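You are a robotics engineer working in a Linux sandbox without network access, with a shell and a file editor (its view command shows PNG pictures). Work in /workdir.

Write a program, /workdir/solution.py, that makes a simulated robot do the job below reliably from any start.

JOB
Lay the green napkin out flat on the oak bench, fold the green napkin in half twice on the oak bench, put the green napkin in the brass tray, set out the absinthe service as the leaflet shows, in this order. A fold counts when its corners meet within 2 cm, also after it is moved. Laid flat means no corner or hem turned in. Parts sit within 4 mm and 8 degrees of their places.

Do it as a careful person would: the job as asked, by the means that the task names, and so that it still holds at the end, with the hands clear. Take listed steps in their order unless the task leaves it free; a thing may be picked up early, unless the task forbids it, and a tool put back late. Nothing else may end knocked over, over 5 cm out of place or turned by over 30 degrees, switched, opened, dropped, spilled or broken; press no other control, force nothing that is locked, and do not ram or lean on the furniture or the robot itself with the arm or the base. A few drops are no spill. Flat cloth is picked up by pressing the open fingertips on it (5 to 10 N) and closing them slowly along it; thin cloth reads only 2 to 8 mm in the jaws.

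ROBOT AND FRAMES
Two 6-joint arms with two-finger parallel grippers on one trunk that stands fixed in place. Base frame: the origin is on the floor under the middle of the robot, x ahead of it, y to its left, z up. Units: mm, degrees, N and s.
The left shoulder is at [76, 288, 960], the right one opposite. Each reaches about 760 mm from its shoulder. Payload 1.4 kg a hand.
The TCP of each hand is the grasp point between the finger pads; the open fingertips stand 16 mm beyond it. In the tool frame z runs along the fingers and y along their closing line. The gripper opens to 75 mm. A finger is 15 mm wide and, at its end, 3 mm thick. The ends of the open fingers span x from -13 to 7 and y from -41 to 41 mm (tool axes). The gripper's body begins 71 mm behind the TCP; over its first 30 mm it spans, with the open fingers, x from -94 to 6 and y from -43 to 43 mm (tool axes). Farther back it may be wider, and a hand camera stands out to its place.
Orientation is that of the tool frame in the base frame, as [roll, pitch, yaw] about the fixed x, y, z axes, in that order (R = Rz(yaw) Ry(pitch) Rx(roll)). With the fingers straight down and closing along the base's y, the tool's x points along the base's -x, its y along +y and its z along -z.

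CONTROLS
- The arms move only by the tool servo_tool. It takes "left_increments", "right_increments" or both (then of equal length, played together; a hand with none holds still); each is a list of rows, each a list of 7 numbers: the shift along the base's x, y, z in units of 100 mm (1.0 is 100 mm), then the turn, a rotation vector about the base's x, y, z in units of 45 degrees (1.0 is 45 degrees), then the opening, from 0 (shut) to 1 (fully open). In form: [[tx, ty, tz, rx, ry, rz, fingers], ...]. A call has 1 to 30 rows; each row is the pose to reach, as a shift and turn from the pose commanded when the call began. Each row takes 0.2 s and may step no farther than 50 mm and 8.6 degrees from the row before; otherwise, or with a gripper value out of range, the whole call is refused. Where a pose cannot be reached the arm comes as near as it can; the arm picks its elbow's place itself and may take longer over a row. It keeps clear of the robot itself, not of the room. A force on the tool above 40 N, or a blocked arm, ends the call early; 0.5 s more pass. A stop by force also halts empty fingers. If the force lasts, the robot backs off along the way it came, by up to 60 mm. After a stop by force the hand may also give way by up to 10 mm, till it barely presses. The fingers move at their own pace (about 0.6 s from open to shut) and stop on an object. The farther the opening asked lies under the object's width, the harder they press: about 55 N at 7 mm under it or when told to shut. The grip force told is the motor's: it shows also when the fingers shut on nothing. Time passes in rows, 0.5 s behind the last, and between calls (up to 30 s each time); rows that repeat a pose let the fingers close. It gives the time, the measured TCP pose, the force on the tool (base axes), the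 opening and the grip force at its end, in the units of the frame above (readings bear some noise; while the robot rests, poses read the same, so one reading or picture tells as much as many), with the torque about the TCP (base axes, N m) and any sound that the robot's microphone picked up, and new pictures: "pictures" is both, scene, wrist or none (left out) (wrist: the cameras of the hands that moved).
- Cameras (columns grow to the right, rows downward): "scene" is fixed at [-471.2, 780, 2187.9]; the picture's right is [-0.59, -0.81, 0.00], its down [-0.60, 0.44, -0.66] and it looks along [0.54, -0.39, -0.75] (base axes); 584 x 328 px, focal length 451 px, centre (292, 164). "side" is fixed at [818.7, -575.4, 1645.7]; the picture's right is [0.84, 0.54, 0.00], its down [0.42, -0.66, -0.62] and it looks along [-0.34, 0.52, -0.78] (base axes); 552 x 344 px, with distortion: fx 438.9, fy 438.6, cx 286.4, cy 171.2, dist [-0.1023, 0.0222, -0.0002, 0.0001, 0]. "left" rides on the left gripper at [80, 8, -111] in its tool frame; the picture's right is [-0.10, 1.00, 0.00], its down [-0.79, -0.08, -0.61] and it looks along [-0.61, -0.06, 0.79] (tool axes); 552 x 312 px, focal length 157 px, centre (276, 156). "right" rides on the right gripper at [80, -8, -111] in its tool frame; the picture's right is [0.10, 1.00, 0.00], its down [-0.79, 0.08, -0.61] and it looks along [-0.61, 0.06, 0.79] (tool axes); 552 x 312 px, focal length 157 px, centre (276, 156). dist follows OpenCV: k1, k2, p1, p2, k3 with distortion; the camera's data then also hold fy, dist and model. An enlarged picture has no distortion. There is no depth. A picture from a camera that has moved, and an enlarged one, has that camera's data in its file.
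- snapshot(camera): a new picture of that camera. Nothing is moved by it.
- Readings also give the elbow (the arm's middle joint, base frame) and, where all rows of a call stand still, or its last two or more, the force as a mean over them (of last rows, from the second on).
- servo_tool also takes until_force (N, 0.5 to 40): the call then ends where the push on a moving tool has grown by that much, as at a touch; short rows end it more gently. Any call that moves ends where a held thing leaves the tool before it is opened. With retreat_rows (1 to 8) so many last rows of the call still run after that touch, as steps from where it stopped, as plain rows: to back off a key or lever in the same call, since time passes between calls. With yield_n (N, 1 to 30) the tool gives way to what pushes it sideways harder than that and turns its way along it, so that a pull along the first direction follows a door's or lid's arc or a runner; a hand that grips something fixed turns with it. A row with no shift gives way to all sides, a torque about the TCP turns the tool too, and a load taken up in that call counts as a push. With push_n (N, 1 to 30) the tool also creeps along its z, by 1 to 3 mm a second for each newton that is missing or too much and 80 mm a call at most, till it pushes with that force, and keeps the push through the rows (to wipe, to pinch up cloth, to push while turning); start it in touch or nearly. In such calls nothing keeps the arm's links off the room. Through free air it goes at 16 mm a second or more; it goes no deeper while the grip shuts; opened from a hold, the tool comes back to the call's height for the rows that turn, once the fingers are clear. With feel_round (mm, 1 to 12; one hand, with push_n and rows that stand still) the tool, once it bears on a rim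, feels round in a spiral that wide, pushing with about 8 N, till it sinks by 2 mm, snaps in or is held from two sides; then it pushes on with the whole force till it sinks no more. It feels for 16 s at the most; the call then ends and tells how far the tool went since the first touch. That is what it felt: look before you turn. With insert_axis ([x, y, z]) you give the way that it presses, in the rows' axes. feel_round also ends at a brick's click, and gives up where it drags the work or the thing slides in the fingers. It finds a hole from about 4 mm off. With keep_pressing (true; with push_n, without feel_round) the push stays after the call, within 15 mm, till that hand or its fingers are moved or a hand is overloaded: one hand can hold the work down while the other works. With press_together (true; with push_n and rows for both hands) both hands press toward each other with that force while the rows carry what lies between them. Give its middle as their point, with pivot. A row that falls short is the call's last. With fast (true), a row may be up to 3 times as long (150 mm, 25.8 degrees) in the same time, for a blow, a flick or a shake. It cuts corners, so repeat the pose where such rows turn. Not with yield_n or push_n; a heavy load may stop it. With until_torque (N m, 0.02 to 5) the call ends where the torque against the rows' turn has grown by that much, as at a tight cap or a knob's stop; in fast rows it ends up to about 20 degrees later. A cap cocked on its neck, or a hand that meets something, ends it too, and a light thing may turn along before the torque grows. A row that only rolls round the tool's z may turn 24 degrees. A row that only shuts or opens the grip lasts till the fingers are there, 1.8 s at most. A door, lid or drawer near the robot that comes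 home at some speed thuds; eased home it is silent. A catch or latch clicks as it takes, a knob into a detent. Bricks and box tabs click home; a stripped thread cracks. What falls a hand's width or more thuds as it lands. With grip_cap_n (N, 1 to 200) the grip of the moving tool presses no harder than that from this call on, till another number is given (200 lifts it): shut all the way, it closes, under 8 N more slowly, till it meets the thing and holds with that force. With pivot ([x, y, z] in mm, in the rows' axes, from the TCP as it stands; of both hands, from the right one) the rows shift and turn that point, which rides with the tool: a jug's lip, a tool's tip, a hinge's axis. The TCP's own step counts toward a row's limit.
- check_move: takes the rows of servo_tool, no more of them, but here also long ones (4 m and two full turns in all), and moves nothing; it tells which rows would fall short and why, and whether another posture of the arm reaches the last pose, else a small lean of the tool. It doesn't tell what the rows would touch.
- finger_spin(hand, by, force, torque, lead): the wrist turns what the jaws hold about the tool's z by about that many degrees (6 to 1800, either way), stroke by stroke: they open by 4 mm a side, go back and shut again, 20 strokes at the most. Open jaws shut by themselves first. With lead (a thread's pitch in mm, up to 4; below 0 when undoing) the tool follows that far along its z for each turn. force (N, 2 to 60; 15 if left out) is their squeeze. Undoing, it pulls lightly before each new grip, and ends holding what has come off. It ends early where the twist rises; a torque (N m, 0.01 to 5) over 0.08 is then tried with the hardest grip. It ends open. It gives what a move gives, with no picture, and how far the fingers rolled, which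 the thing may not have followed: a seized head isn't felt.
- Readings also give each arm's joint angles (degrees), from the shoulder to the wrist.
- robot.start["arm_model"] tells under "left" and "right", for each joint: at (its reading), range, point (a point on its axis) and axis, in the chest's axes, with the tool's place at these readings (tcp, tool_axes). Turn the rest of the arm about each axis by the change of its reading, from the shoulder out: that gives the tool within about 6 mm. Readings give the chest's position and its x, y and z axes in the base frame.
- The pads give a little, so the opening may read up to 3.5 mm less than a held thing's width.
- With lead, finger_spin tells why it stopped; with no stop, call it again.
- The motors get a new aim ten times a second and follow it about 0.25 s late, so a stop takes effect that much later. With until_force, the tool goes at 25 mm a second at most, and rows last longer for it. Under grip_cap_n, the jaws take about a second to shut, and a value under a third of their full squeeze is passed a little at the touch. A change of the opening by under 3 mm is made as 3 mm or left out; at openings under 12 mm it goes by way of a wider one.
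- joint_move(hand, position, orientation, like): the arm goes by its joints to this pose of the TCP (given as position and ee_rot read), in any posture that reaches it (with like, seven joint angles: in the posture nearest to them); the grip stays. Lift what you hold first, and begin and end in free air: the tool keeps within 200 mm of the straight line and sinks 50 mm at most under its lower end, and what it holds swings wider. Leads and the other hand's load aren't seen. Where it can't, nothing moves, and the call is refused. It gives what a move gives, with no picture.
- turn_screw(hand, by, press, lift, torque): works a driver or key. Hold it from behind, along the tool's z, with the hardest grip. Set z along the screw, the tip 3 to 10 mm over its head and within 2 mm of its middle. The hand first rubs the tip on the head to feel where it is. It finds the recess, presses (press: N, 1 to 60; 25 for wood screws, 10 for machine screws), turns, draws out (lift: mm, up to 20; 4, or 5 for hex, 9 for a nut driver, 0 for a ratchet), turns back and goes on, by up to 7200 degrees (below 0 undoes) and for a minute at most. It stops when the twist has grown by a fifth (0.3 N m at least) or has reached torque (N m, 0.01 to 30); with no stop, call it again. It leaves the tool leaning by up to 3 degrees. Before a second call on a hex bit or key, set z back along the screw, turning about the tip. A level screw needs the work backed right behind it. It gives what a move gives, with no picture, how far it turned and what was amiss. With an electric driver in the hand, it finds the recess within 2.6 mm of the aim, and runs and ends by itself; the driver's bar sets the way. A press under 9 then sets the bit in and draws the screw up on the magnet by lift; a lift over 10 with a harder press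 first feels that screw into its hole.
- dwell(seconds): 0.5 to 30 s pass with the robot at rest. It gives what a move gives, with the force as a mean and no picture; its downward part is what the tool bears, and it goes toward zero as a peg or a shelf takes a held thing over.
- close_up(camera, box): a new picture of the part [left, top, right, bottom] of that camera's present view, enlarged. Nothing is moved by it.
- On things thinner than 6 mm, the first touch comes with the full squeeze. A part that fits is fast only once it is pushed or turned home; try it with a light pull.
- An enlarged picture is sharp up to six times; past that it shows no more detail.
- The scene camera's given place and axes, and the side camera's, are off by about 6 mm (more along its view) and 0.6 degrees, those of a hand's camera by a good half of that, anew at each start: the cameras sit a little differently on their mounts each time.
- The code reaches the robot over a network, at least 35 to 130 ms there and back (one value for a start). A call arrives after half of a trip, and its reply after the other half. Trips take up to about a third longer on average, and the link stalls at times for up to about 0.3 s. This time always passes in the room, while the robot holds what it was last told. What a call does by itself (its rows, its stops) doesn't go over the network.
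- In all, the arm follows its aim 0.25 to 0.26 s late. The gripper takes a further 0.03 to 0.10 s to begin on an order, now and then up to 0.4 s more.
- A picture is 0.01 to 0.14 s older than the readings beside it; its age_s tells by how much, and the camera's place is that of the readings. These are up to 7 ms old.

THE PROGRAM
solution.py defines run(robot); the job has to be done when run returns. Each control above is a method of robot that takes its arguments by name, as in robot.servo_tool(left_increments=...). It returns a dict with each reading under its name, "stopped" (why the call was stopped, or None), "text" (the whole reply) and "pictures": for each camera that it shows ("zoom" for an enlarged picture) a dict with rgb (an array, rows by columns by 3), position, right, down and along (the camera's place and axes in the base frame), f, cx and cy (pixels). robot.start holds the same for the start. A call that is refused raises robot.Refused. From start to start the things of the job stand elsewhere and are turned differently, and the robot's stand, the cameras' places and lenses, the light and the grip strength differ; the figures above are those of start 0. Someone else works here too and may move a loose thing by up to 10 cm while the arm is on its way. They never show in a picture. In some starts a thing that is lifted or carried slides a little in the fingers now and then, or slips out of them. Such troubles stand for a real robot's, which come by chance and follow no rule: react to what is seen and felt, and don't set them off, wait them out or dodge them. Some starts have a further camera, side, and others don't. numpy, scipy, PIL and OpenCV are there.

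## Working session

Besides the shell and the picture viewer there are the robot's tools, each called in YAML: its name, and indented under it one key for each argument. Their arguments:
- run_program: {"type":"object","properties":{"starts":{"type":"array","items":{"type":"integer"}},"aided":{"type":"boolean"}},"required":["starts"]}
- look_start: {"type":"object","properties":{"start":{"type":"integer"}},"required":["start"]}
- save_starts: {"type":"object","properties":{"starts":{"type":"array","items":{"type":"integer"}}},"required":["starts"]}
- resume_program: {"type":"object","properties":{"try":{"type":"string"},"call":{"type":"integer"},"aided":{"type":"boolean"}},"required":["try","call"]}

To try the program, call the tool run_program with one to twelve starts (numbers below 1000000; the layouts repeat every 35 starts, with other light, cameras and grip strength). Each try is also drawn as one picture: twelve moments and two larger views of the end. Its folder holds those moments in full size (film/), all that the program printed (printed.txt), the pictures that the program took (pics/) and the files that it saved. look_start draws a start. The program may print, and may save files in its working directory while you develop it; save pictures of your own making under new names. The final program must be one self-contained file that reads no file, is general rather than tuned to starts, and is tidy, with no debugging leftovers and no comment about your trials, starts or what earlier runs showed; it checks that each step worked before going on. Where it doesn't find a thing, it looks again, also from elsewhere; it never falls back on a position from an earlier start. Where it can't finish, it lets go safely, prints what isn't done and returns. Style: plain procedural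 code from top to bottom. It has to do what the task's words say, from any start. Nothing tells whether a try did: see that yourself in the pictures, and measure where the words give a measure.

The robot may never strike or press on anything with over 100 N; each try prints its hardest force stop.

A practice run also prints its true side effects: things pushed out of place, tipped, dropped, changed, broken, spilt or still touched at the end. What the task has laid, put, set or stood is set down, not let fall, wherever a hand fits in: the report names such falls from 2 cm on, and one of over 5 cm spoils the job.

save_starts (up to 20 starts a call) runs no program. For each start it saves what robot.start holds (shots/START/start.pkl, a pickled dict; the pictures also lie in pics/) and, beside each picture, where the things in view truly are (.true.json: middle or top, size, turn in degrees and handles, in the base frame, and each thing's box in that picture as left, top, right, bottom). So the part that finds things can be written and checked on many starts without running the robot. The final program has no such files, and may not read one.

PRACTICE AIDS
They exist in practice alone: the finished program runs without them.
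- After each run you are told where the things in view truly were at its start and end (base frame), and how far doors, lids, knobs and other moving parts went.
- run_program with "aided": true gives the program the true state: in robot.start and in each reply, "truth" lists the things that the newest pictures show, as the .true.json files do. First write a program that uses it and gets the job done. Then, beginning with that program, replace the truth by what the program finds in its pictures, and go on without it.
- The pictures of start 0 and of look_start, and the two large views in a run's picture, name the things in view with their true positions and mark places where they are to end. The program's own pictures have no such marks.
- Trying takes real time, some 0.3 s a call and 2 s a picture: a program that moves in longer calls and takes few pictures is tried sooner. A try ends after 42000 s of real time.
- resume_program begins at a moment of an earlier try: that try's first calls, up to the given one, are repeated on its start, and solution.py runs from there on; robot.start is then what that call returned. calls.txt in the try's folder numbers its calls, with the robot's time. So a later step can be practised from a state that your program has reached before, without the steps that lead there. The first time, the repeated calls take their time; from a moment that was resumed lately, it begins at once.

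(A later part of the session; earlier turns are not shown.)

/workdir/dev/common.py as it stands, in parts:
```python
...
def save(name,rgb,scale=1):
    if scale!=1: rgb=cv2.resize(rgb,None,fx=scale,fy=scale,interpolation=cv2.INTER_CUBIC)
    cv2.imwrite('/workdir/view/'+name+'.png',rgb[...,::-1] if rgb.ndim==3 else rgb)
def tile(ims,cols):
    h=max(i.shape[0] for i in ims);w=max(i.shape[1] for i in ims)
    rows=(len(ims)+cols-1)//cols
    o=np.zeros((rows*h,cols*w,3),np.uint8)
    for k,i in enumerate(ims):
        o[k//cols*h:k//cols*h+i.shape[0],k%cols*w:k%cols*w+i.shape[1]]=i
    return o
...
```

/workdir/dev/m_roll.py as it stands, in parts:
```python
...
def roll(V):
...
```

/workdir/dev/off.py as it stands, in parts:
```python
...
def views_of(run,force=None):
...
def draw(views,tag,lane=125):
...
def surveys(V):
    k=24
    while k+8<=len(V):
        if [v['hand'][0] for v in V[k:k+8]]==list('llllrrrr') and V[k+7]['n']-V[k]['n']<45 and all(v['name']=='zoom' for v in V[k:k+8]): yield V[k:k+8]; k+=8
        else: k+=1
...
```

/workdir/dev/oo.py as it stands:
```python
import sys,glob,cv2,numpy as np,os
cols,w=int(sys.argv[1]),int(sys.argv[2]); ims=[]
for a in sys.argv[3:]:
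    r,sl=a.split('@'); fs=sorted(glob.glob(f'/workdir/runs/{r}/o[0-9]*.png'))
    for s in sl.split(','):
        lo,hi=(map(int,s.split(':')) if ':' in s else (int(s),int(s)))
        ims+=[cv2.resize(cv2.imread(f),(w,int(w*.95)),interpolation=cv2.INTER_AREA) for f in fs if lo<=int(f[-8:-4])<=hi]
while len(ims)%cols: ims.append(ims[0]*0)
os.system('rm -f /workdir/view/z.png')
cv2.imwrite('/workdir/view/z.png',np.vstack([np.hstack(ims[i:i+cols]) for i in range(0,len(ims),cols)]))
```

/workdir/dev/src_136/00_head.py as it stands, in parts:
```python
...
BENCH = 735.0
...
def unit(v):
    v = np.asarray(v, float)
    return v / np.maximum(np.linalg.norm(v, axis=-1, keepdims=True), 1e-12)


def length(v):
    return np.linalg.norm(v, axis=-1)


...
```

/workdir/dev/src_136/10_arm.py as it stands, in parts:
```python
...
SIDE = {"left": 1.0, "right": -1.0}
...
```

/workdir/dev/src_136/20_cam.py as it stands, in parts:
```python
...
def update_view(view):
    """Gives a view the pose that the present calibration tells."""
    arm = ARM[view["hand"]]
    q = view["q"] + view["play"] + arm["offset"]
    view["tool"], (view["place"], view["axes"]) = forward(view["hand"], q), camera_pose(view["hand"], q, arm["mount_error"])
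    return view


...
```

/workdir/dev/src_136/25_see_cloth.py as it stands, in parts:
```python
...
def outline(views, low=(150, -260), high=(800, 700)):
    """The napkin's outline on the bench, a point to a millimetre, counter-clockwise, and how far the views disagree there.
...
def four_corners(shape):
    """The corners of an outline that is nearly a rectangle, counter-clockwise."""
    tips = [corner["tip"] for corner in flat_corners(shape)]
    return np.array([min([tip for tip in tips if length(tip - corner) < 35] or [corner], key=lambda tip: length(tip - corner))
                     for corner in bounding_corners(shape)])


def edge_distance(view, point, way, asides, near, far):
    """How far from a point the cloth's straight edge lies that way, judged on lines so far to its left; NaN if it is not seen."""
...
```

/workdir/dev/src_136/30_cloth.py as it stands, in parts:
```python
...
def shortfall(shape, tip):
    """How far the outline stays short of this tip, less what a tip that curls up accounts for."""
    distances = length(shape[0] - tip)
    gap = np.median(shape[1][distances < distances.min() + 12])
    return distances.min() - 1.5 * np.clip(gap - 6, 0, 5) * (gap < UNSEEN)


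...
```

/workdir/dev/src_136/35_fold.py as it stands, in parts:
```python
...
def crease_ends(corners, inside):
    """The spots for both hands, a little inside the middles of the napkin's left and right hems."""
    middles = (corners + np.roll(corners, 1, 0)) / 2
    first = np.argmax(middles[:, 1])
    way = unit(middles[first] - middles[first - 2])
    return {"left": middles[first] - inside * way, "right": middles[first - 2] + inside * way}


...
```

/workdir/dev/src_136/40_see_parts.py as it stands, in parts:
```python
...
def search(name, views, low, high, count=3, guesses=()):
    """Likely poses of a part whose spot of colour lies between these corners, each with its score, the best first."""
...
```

View /workdir/view/z.png

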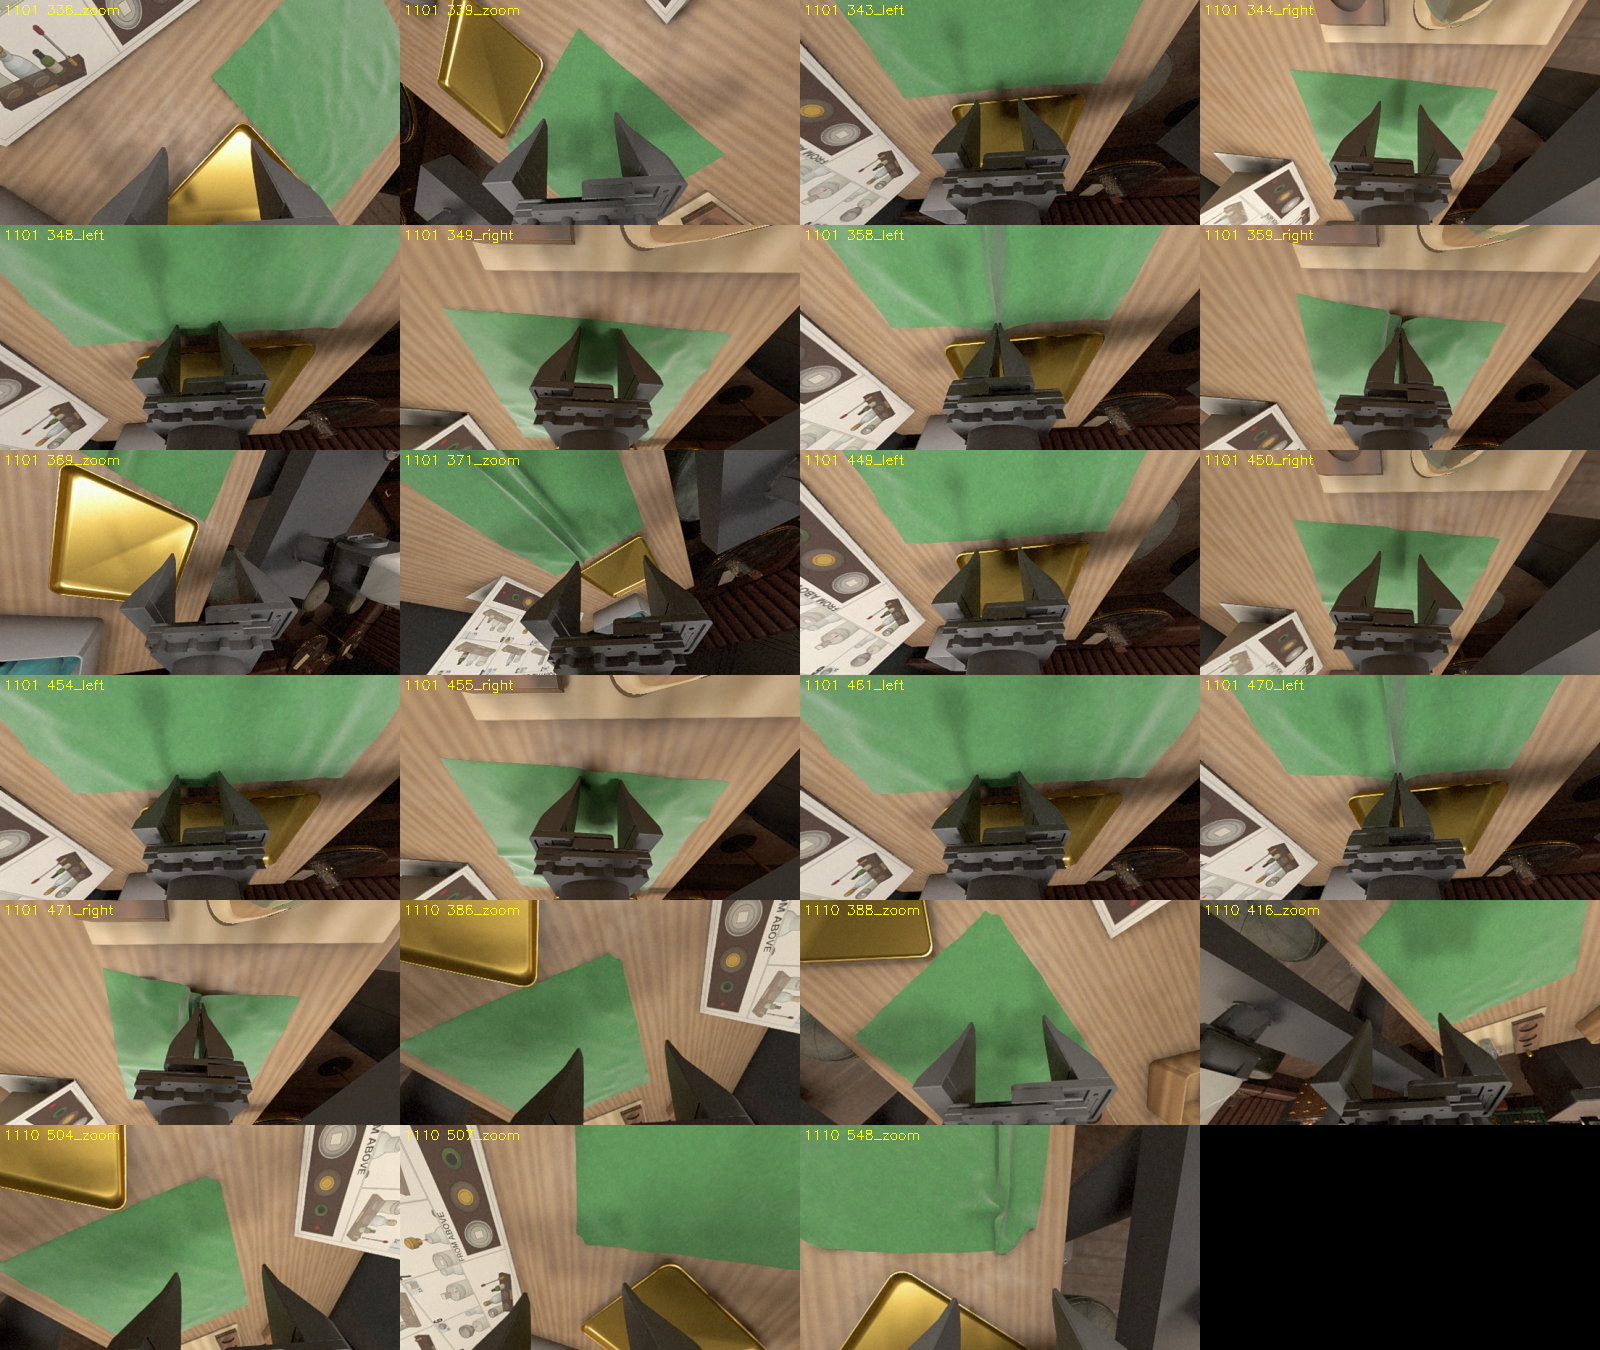

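```bash
cd /workdir/dev; cat > tent.py <<'E'
import sys,os
os.environ.setdefault('NP','420')
from off import *
for run in sys.argv[1:]:
    V=views_of(run); print(run); out=[]
    S=[(s[-1]['n'],s) for s in surveys(V)]; cache={}
    for v in V[24:]:
        if v['name'] in SIDE:
            h=v['hand']; place,axes=v['tool']; tip=place+axes@[-2,0,16]
            if tip[2]>BENCH+80 or not [1 for n,s in S if n<v['n']]: continue
            n,s=[(n,s) for n,s in S if n<v['n']][-1]
            if v['n']-n>60: continue
            if n not in cache:
                sp=crease_ends(four_corners(outline(s)),16); cache[n]=unit(sp['left']-sp['right']); print()
            across=cache[n]; v['opening']=50 if tip[2]<BENCH+8 or tip[2]>BENCH+50 else 1; v.pop('clear',0); update_view(v)
            asides=np.arange(40,130,4)
            ends=[edge_distance(v,tip,way*np.cross(across,Z),-way*SIDE[h]*asides,100,240) for way in (1,-1)]
            print(f"{v['n']}{h[0]} z{tip[2]-BENCH:.0f} {ends[0]:.0f}/{ends[1]:.0f} ({(ends[0]-ends[1])/2:.1f})",end=' | ')
    print()
E
python3 tent.py 136_start1101 136_start1108 > /tmp/a.txt 2>&1 &
cat > t_1110.py <<'E'
import os
os.environ['NP']='300'
from off import *
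V=views_of('136_start1110'); ims=[]
for lo,hi in ((280,300),(312,340),(366,390),(416,440),(450,473),(484,510)):
    s=[v for v in V if lo<=v['n']<=hi]; im,txt,sh=draw(s,f"{[v['n'] for v in s]}"); print(txt); ims.append(im)
    fc=four_corners(sh); print('   ',[round(shortfall(sh,t),1) for t in fc], length(fc-np.roll(fc,1,0)).round(), fc[:,:2].round().tolist())
save('z',tile(ims,3))
E
python3 t_1110.py; wait; cat /tmp/a.txt
```

```text
[281, 283, 286, 290, 292, 294, 296, 300] 0.90 lacks [0, 49] sharp [1, 1, 0, 1] miss [0, 0, 13, 0] short 2 sides 34 dent 6 
    [np.float64(2.0), np.float64(2.0), np.float64(2.0), np.float64(2.0)] [354. 357. 366. 341.] [[268.0, 235.0], [266.0, -122.0], [630.0, -82.0], [622.0, 259.0]]
[314, 316, 318, 320, 324, 326, 329, 331, 334, 336] 0.96 lacks [7, 9] sharp [1, 1, 0, 1] miss [0, 0, 12, 0] short 2 sides 16 dent 7 
    [np.float64(2.0), np.float64(2.0), np.float64(2.0), np.float64(2.0)] [359. 368. 368. 368.] [[255.0, 244.0], [275.0, -123.0], [643.0, -103.0], [614.0, 264.0]]
[366, 368, 370, 372, 376, 378, 381, 383, 386, 388] 0.98 lacks [2, 10] sharp [1, 1, 0, 1] miss [0, 0, 12, 0] short 2 sides 21 dent 7 
    [np.float64(2.0), np.float64(2.0), np.float64(2.0), np.float64(2.0)] [375. 373. 369. 353.] [[257.0, 247.0], [276.0, -126.0], [644.0, -101.0], [632.0, 253.0]]
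[416, 418, 421, 423, 427, 429, 431, 433, 436, 438] 0.93 lacks [9, 26] sharp [1, 1, 0, 1] miss [0, 0, 17, 0] short 2 sides 30 dent 4 
    [np.float64(2.0), np.float64(2.0), np.float64(2.0), np.float64(-0.9)] [344. 371. 371. 349.] [[279.0, 249.0], [281.0, -122.0], [651.0, -90.0], [623.0, 257.0]]
[451, 453, 455, 457, 460, 463, 465, 467, 470, 472] 0.96 lacks [24, 4] sharp [1, 1, 1, 1] miss [0, 0, 0, 0] short 2 sides 24 dent 7 
    [np.float64(2.0), np.float64(2.0), np.float64(2.0), np.float64(-0.6)] [368. 370. 372. 350.] [[270.0, 246.0], [286.0, -123.0], [657.0, -110.0], [638.0, 240.0]]
[484, 487, 489, 491, 495, 497, 499, 501, 504, 507] 0.98 lacks [1, 7] sharp [1, 1, 0, 1] miss [0, 0, 14, 0] short 2 sides 19 dent 6 
    [np.float64(2.0), np.float64(2.0), np.float64(2.0), np.float64(0.4)] [376. 372. 370. 355.] [[267.0, 246.0], [286.0, -126.0], [655.0, -104.0], [644.0, 250.0]]
136_start1101

343l z69 188/189 (-0.7) | 344r z71 185/191 (-2.9) | 348l z1 191/195 (-1.9) | 349r z2 186/190 (-1.5) | 358l z28 172/172 (0.5) | 359r z27 146/171 (-12.6) | 
449l z72 184/195 (-5.4) | 450r z72 183/193 (-5.0) | 454l z1 193/196 (-1.3) | 455r z2 190/187 (1.9) | 461l z1 190/199 (-4.9) | 470l z27 171/172 (-0.2) | 471r z26 135/162 (-13.2) | 
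561l z68 189/187 (0.9) | 562r z69 186/192 (-2.8) | 566l z1 190/196 (-2.5) | 567r z2 192/184 (4.1) | 573r z2 195/182 (6.6) | 582l z27 170/170 (-0.1) | 583r z29 176/160 (8.1) | 
672l z69 184/190 (-2.8) | 673r z71 183/194 (-5.3) | 677l z1 188/192 (-2.2) | 678r z2 188/187 (0.6) | 685r z2 192/184 (4.0) | 694l z26 172/170 (0.9) | 695r z26 182/160 (10.7) | 
136_start1108

798l z64 196/186 (4.8) | 799r z72 182/188 (-2.8) | 803l z1 194/198 (-1.8) | 804r z4 182/185 (-1.1) | 813l z21 173/172 (0.9) | 814r z28 171/169 (0.8) | Traceback (most recent call last):
  File "/workdir/dev/t_1110.py", line 8, in <module>
    save('z',tile(ims,3))
    ^^^^
NameError: name 'save' is not defined
```

View /workdir/view/z.png

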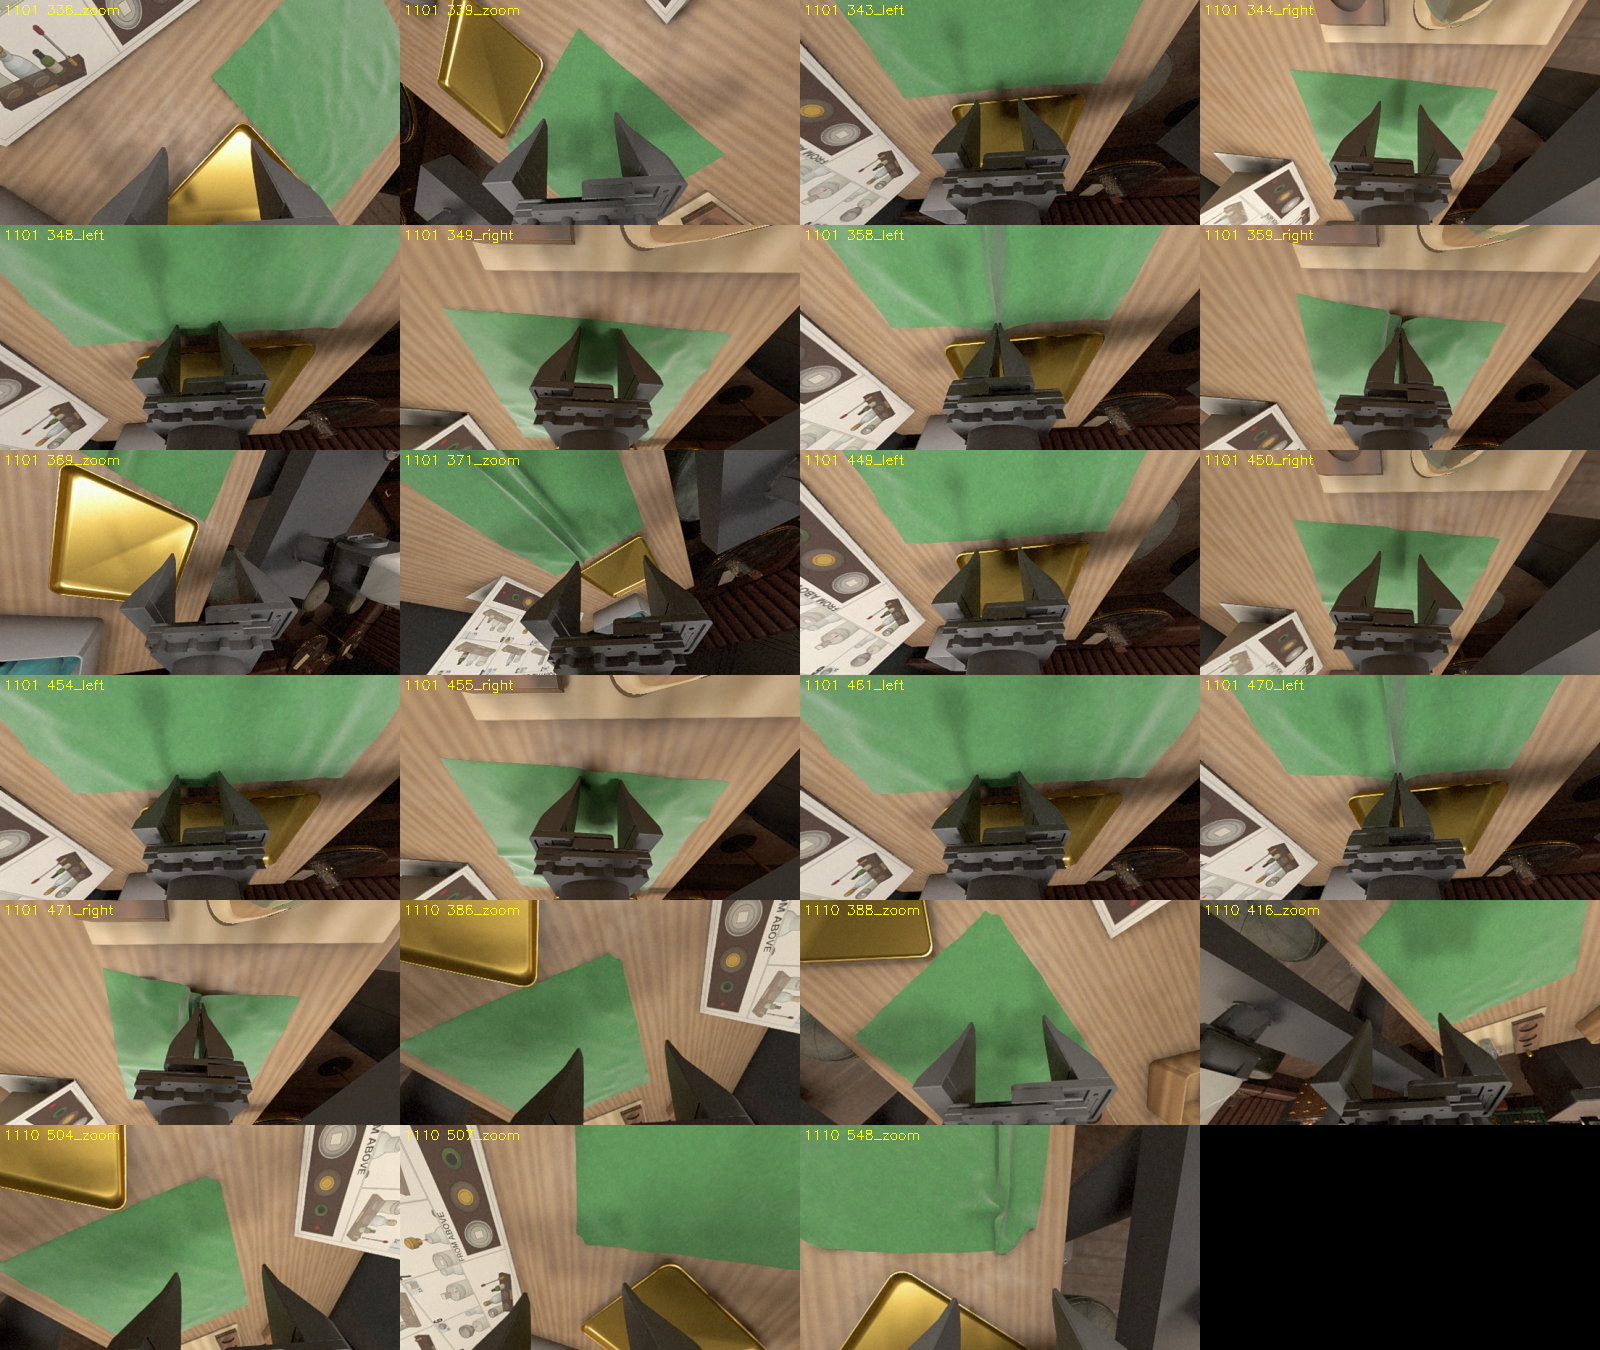

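```bash
cd /workdir/dev; cat devlog.py | head -80; ls ../runs | sed 's/_start.*//' | uniq -c | tail -42 | tr '\n' ' '; ls ../runs/127_start*/ | head -20; cat m_c2.py
```

```text
import pickle, time, traceback
say = print
def log(*a):
    with open('dev.txt', 'a') as f: say(*a, file=f)
print = log
class Logged:
    """dev only: records every call"""
    def __init__(self, robot):
        self._r = robot; self.start = robot.start; self.Refused = robot.Refused; self.log = [('start', {}, {k: v for k, v in robot.start.items() if k != 'pictures'}, {c: {a: b for a, b in p.items() if a != 'rgb'} for c, p in robot.start['pictures'].items()})]
        self.truth = {t['name']: t for t in robot.start.get('truth', [])}
        self.n = 0
    def __getattr__(self, name):
        def call(**kw):
            t = time.time(); r = getattr(self._r, name)(**kw); r['real'] = (t - T0, time.time() - t)
            self.n += 1
            self.truth.update({t['name']: t for t in r.get('truth', [])})
            if name != 'check_move' and (r.get('stopped') or 'out of reach' in r.get('text', '')):
                print('!! call', self.n, r.get('stopped'), [x for x in r['text'].split('\n') if 'out of reach' in x])
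            self.log.append((name, kw, {k: v for k, v in r.items() if k != 'pictures'}, {c: {a: b for a, b in p.items() if a != 'rgb'} for c, p in r.get('pictures', {}).items()}))
            self.log[-1][2]['orders'] = {h: (a['order'], a['push'], a['aim']) for h, a in ARM.items()}
            return r
        return call
VIEWS = []
_view_of = view_of
def view_of(hand, picture):
    v = _view_of(hand, picture); v['n'] = JOB['robot'].n; v['way'] = ARM[hand]['way']
    VIEWS.append({**{k: x for k, x in v.items() if k != 'rgb'}, 'raw': {a: b for a, b in picture.items() if a != 'rgb'}})
    return v
STATES = {}; T0 = time.time()
def mark(tag):
    import copy
    STATES[JOB['robot'].n] = (tag, copy.deepcopy(ARM), copy.deepcopy({k: v for k, v in JOB.items() if k not in ('robot', 'reply')}))
    print(f"== mark {tag} call {JOB['robot'].n} t={JOB['reply'].get('t')} real {time.time() - T0:.0f}")
def restore(robot, run, n):
    import glob
    d = pickle.load(open(glob.glob(f'/workdir/runs/{run}')[0] + '/log.pkl', 'rb'))
    tag, arm, job = d['states'][n]
    ARM.update(arm); JOB.update(job); JOB['robot'] = robot; JOB['reply'] = d['reply'][n] if n in d.get('reply', {}) else robot.start; robot.n = n
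    JOB.setdefault('bench', {h: np.array([4.9, -0.27, -0.33]) for h in SIDE})
    for a in ARM.values(): a.setdefault('lens', (156.8, np.array([552, 312])))
def dump():
    pickle.dump(dict(log=JOB['robot'].log, views=VIEWS, arm=ARM, states=STATES), open('log.pkl', 'wb'))
def show(hand, tag=''):
    p, R = tool(hand); a = ARM[hand]; r = JOB['reply']
    print(f"{tag} #{JOB['robot'].n} t={r['t']} {hand} p={p.round(1)} miss={(p - a['aim'][0]).round(1)} r={length(turn_of(R @ a['aim'][1].T)):.1f} F={r[hand + '_force']} open={r[hand + '_opening']} gf={r[hand + '_gripper_force']}")
def nap(tag='', cam='side'):
    cam = cam if cam in JOB['robot'].start.get('pictures', {cam: 0}) or JOB.get('side') else 'scene'
    JOB['robot'].snapshot(camera=cam); t = JOB['robot'].truth['green napkin']
    print(tag, f"#{JOB['robot'].n}", np.array(t['own_corners']).astype(int).tolist(), t['lies_open'], t['top_z'])
    return np.array(t['own_corners'])
np.set_printoptions(precision=2, suppress=True, linewidth=160)
def run(robot):
    robot = Logged(robot); JOB['robot'] = robot
    try:
        main(robot)
    except Exception:
        log(traceback.format_exc()); say(traceback.format_exc()[-300:])
    finally:
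        dump()
def desc(h, p, R): return f"{h} lean {np.degrees(np.arccos(min(1, -R[2,2]))):.0f} body->{heading(-R[:,2]):.0f} cam->{heading(R[:,0]):.0f} q={joints(h,p,R).round()}"
POSTS0 = [(250, -170, 32, 834), (414, -181, 30, 856), (400, -279, 18, 824)] + [(519 + (y + 259) * -.01, y + 9, 45, 790) for y in (-185, -235, -285, -335)]

_outline = outline
def outline(views, *a, **k):
    sh = _outline(views, *a, **k); low, high, cell = (170, JOB.get('lane', 125) - 300), (720, JOB.get('lane', 125) + 280), 1.5
    g = level_grid(low, high, cell, BENCH + 1)
    im = sum(np.clip(sample(v['rgb'], project(v, g)) * 1.2, 0, 255) * seen(v, g)[..., None] for v in views) / np.maximum(sum(seen(v, g) * 1. for v in views), 1)[..., None]
    im = im.astype(np.uint8)[::-1, ::-1].copy(); px = lambda p: (int((high[1] - p[1]) / cell), int((high[0] - p[0]) / cell)); tag = f"#{JOB['robot'].n}"
    if sh is not None:
        for p, gp in zip(*sh): cv2.circle(im, px(p), 0, (0, 0, 255) if gp < 3 else (0, 255, 255) if gp < 6 else (255, 255, 0) if gp < 12 else (255, 0, 0), -1)
        for c in flat_corners(sh):
            cv2.line(im, px(c['tip']), px(c['tip'] + 30 * along(c['inward'])), (255, 255, 255), 1); cv2.putText(im, f"{c['fault']:.1f}", px(c['tip']), 0, .45, (255, 255, 255), 1)
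        tag += f' area {area(sh[0]) / 370 ** 2:.2f}'
    t = JOB['robot'].truth.get('green napkin')
    if t:
        for k, c in enumerate(t['own_corners']): cv2.circle(im, px(mine(c) if JOB.get('mine') else c), 3, (255, 0, 255), 1); cv2.putText(im, f"{k}:{c[2] - 736:.0f}", np.add(px(c), (5, 14)), 0, .4, (255, 0, 255), 1)
    cv2.putText(im, tag, (3, 14), 0, .45, (255, 255, 0), 1); cv2.imwrite(f"o{JOB['robot'].n:04d}.png", im[..., ::-1])
    return sh
def variant():
    """dev only: pops the next variant from a queue file"""
      1 094       4 095       1 096       4 097       1 098       8 099      12 100      12 101      12 102       1 103       1 104       1 105       1 106       1 107       1 108      12 109       1 110       1 111       1 112      12 113       1 114       1 115       1 116       1 117       1 118       1 119       1 120       1 121       1 122       1 123       1 124      12 125      12 126       1 127      12 128      12 129       1 130       2 132       2 133       6 134       4 135      12 136 calls.txt
dev.txt
film
film.png
j0383.jpg
log.pkl
o0245.png
o0275.png
o0307.png
o0338.png
o0344.png
o0376.png
o0427.png
o0458.png
o0464.png
o0495.png
o0501.png
o0531.png
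o0537.png
o0567.png
def main(robot):
    wake(robot); JOB['side'] = 'side' in robot.start['pictures']; JOB['fixed'] = robot.log[0][3]; JOB['limit'] = 2200; JOB['jaws'] = True
    get_bearings(); mark('cal'); clear_bench()
    try: stow_napkin()
    except Unfinished as e: say('NOT', e)
```

```bash
cd /workdir/runs; for d in 099_* 100_* 101_* 102_* 109_* 11[0-9]_* 12[0-7]_*; do [ -f $d/dev.txt ] || continue; python3 - $d <<'E'
import sys,re
d=sys.argv[1]; L=open(d+'/dev.txt').read().split('\n'); P=open(d+'/printed.txt').read()
out=[]
for k,l in enumerate(L):
    if 'moved' in l:
        out.append(re.sub(r'\s+',' ',' '.join(x for x in L[k:k+9] if re.search('moved|hems|hang ',x))).replace('hems ','').replace('array','').replace('left','L').replace('right','R').replace('np.float64',''))
if out: print(d[:3]+'_'+d[9:], ' || '.join(o[:95] for o in out), re.findall(r'strip \[[^\]]*\]|fold \d+',P))
E
done | cut -c1-330
```

```text
099_334  renew refused it found no way there; nothing moved []
100_350  moved [ 19. 17. -20. -12.] moved [ 20. 16. -20. -12.] [1.7, 1.7] ||  moved [ 20. 16. -20. -12.] [1.7, 1.7] ['strip [  9 374   5 372]', 'fold 4']
100_351  moved [ 18. 16. -15. -19.] moved [ 17. 16. -23. -21.] [1.7, 1.7] ||  moved [ 17. 16. -23. -21.] [1.7, 1.7] ['strip [  4 376   5 377]', 'fold 10']
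100_352  moved [ 20. 25. -16. -14.] moved [ 20. 25. -16. -15.] [1.8, 1.7] ||  moved [ 20. 25. -16. -15.] [1.8, 1.7] ['strip [  3 377  11 375]', 'fold 11']
100_353  moved [ 18. 18. -20. -18.] moved [ 17. 20. -36. -18.] [1.8, 1.9] ||  moved [ 17. 20. -36. -18.] [1.8, 1.9] ['strip [  2 360  24 377]', 'fold 24']
100_356  moved [ 17. 17. -19. -18.] moved [ 17. 17. -19. -24.] [1.8, 1.8] ||  moved [ 17. 17. -19. -24.] [1.8, 1.8] ['strip [  3 377   8 374]', 'fold 6']
100_357  moved [ 21. 19. -19. -16.] moved [ 20. 20. -20. -20.] [1.6, 1.8] ||  moved [ 20. 20. -20. -20.] [1.6, 1.8] ['strip [  1 374   4 374]', 'fold 8']
100_359  moved [ 18. 19. -18. -18.] moved [ 17. 20. -17. -17.] [1.8, 1.8] ||  moved [ 17. 20. -17. -17.] [1.8, 1.8] ['strip [  2 373   3 374]', 'fold 7']
100_365  moved [ 17. 19. -17. -19.] moved [ 17. 19. -16. -20.] [1.9, 1.9] ||  moved [ 17. 19. -16. -20.] [1.9, 1.9] ['strip [  5 379   2 374]', 'fold 8']
101_370  moved [ 18. 20. -16. -16.] L [167.5 168. ] R [173.1 171.6] moved [ 18. 20. -19. -21.] [1.9, 2. ||  moved [ 18. 20. -19. -21.] [1.9, 2.0] ['strip [  1 377   5 373]', 'fold 5']
101_371  moved [ 14. 16. -11. -18.] L [172.5 169. ] R [178. 169.8] moved [ 13. 20. -16. -17.] [1.9, 1.9 ||  moved [ 13. 20. -16. -17.] [1.9, 1.9] ['strip [  5 363  26 375]', 'fold 25']
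101_373  moved [ 17. 18. -19. -15.] L [171.4 169.2] R [174.6 172.1] moved [ 17. 18. -20. -15.] [1.9, 1. ||  moved [ 17. 18. -20. -15.] [1.9, 1.9] ['strip [ 11 372  11 374]', 'fold 10']
101_375  moved [ 17. 21. -15. -17.] L [172.5 165. ] R [173.5 170.5] moved [ 17. 21. -17. -19.] [2.0, 2. ||  moved [ 17. 21. -17. -19.] [2.0, 2.0] ['strip [  1 375   3 376]', 'fold 12']
101_376  moved [ 22. 18. -18. -18.] L [176.4 144.6] R [173.8 172.3] moved [ 40. 14. -20. -17.] [1.8, 1. ||  moved [ 40. 14. -20. -17.] [1.8, 1.8] []
101_377  moved [ 17. 18. -18. -20.] L [166.9 169.8] R [170.9 173.4] moved [ 17. 18. -17. -23.] [1.8, 1. ||  moved [ 17. 18. -17. -23.] [1.8, 1.8] ['strip [  3 373   9 375]', 'fold 11']
101_378  moved [ 17. 21. -15. -17.] L [170.9 167.3] R [172.7 170. ] moved [ 17. 21. -18. -24.] [1.7, 2. ||  moved [ 17. 21. -18. -24.] [1.7, 2.0] ['strip [  4 377   3 375]', 'fold 6']
101_379  moved [ 19. 23. -11. -19.] L [173. 172.3] R [172.5 144.7] moved [ 18. 56. -18. -17.] [1.9, 1.9 ||  moved [ 18. 56. -18. -17.] [1.9, 1.9] []
101_381  moved [ 17. 18. -18. -15.] L [164.2 168.5] R [170.8 173.9] moved [ 16. 18. -19. -21.] [1.9, 1. ||  moved [ 16. 18. -19. -21.] [1.9, 1.9] ['strip [ 11 362   4 365]', 'fold 7']
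102_396  moved [ 16. 21. -25. -20.] [1.6, 1.6] hang 166 [([172., 168.]), ([162., 164.])] ['strip [  1 372   5 369]', 'fold 6']
102_398  moved [ 16. 16. -17. -19.] [1.8, 1.8] hang 160 [([166., 164.]), ([170., 164.])] ['strip [  3 376   1 375]', 'fold 5']
102_401  moved [ 20. 18. -20. -19.] [1.8, 1.8] hang 163 [([174., 169.]), ([166., 162.])] ['strip [  1 377   6 374]', 'fold 5']
102_402  moved [ 19. 20. -18. -19.] [1.8, 1.8] hang 162 [([171., 166.]), ([161., 163.])] ['strip [  3 377   7 374]', 'fold 8']
102_408  moved [ 24. 18. -18. -17.] [1.8, 1.8] hang 161 [([171., 168.]), ([169., 165.])] ['strip [  8 372   3 375]', 'fold 7']
102_412  moved [ 16. 20. -16. -19.] [1.8, 1.8] hang 161 [([169., 158.]), ([164., 160.])] ['strip [  7 379   7 373]', 'fold 12']
102_417  moved [ 29. 15. -20. -11.] [1.8, 1.8] hang 164 [([157., 180.]), ([167., 162.])] ['strip [ 37 374  16 377]', 'fold 54']
102_419  moved [ 18. 18. -23. -22.] [1.8, 1.8] hang 164 [([169., 167.]), ([171., 163.])] ['strip [ 20 369   1 365]', 'fold 8']
109_420  moved [ 24. 44. -43. -16.] [1.7, 2.0] hang 156 [([175., 170.]), ([152., 165.])] ['strip [  7 369  12 377]', 'fold 17']
109_421  moved [ 19. 13. -22. -19.] [1.9, 1.9] hang 162 [([173., 167.]), ([166., 160.])] ['strip [  3 372   3 375]', 'fold 9']
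109_422  moved [ 17. 17. -17. -18.] [2.1, 1.7] hang 164 [([172., 163.]), ([169., 166.])] ['strip [  4 377   2 373]', 'fold 12']
109_425  moved [ 18. 13. -23. -19.] [2.0, 1.9] hang 163 [([172., 167.]), ([169., 164.])] ['strip [  3 378   1 375]', 'fold 5']
109_426  moved [ 17. 29. -22. -20.] [1.9, 2.2] hang 159 [([170., 167.]), ([158., 167.])] ['strip [  3 375  14 376]', 'fold 19']
109_427  moved [ 17. 17. -22. -19.] [2.0, 1.7] hang 165 [([172., 168.]), ([163., 161.])] ['strip [  4 363  21 374]', 'fold 23']
109_432  moved [ 20. 13. -19. -17.] [1.8, 2.1] hang 162 [([175., 170.]), ([166., 163.])] ['strip [  1 375   4 376]', 'fold 4']
109_436  moved [ 17. 18. -18. -17.] [1.9, 1.9] hang 163 [([174., 167.]), ([171., 170.])] ['strip [  3 374   3 376]', 'fold 6']
109_442  moved [ 27. 15. -18. -16.] [1.9, 2.1] hang 162 [([157., 185.]), ([163., 161.])] ['strip [ 38 377  15 377]', 'fold 45']
109_445  moved [ 21. 17. -17. -25.] [1.9, 1.9] hang 161 [([170., 166.]), ([168., 165.])] ['strip [ 11 374   3 366]', 'fold 10']
109_449  moved [ 16. 19. -24. -19.] [2.1, 1.7] hang 163 [([170., 167.]), ([163., 169.])] ['strip [  8 375  16 375]', 'fold 17']
109_450  moved [ 18. 18. -22. -16.] [1.9, 1.9] hang 162 [([174., 169.]), ([167., 167.])] ['strip [  2 375   3 374]', 'fold 15']
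125_455  moved [ -1. 15. -19. -14.] [1.9, 1.9] L [170.3 170.9] R [172.6 173. ] hang 167 [([168., 175.]) ['strip [ 11 372   6 375]', 'fold 7']
125_456  moved [ 18. 19. -17. -16.] [1.9, 1.9] L [163.4 166.3] R [169. 170.2] hang 167 [([173., 167.]), ['strip [  6 377   8 375]', 'fold 23']
125_457  moved [ 17. 23. -20. -21.] [1.8, 2.0] L [168.3 167.5] R [170.5 165.5] hang 167 [([171., 167.]) ['strip [  2 378  18 375]', 'fold 18']
125_461  moved [ 20. 40. -25. -13.] [2.0, 1.7] L [171. 165.] R [164.3 151.4] ||  moved [ 18. 43. -29. -14.] [1.7, 2.0] L [170.5 169.1] R [152.1 153.1] hang 167 [([172., 170.]) ['strip [  8 374  10 377]', 'fold 10']
125_462  moved [ 21. 17. -21. -13.] [2.0, 1.8] L [168.8 166.2] R [172.2 175.9] hang 167 [([173., 173.]) ['strip [  7 377   4 375]', 'fold 6']
125_463  moved [ 20. 18. -15. -20.] [1.7, 2.1] L [169.1 164. ] R [169.9 171.1] hang 167 [([174., 169.]) ['strip [  4 374   5 370]', 'fold 8']
125_464  moved [ 19. 20. -18. -15.] [1.8, 1.8] L [171.5 166. ] R [171.4 174. ] hang 167 [([173., 170.]) ['strip [  3 374   2 374]', 'fold 5']
125_465  moved [ 17. 23. -35. -19.] [1.9, 1.7] L [166.4 166.2] R [149.1 169.2] ||  moved [ 19. 15. -13. -17.] [1.9, 1.9] L [167.3 164.5] R [169.4 168.5] hang 167 [([174., 168.]) ['strip [  5 379   5 372]', 'fold 7']
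125_466  moved [ 17. -15. -14. 22.] [1.9, 1.9] L [164.8 170. ] R [173.3 166.5] hang 167 [([170., 166.]) ['strip [363   3 366   4]', 'fold 17']
126_468  moved [ 19. 16. -18. -20.] [2.2, 1.8] L [167.9 168.5] R [170. 172.4] hang 167 [([168., 163.]), ['strip [  3 377   3 376]', 'fold 13']
126_469  moved [ 18. 15. -19. -15.] [1.8, 1.8] L [166.6 166. ] R [173.3 177.5] hang 167 [([171., 160.]) ['strip [  5 378   1 373]', 'fold 8']
126_470  moved [ 19. 19. -18. -22.] [2.0, 2.0] L [166. 164.9] R [168.5 168.8] hang 167 [([177., 171.]), ['strip [  7 375   4 373]', 'fold 8']
126_471  moved [ 10. 42. -22. -24.] [2.0, 2.0] L [168.5 174.5] R [167. 159.5] hang 167 [([170., 168.]), ['strip [  5 372  16 374]', 'fold 16']
126_472  moved [ 22. 18. -13. -17.] [1.8, 1.8] L [163.3 165.5] R [171.2 168. ] hang 167 [([174., 163.]) ['strip [  7 377   2 373]', 'fold 7']
126_473  moved [ 21. 18. -18. -16.] [1.9, 1.9] L [166. 162.5] R [169.3 171. ] hang 167 [([171., 166.]), ['strip [  4 374   9 375]', 'fold 9']
126_474  moved [ 27. 13. -18. -22.] [1.7, 1.7] L [163.5 161.5] R [168.5 175. ] hang 167 [([165., 168.]) ['strip [  6 378   1 376]', 'fold 8']
126_485  moved [ 21. 22. -17. -19.] [1.9, 1.9] L [166.5 170.5] R [170.6 167. ] hang 167 [([174., 169.]) ['strip [  4 375   5 375]', 'fold 13']
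126_489  moved [ 18. 15. -23. -21.] [1.9, 1.9] L [167.5 171.2] R [168.9 172. ] hang 167 [([172., 168.]) ['strip [  6 373   2 372]', 'fold 4']
```

```bash
cd /workdir/dev; python3 oo.py 6 280 136_start1110@296,331,594:995 136_start1108@298:789 136_start1113@137,319,579,608
```

```text
(no output)
```

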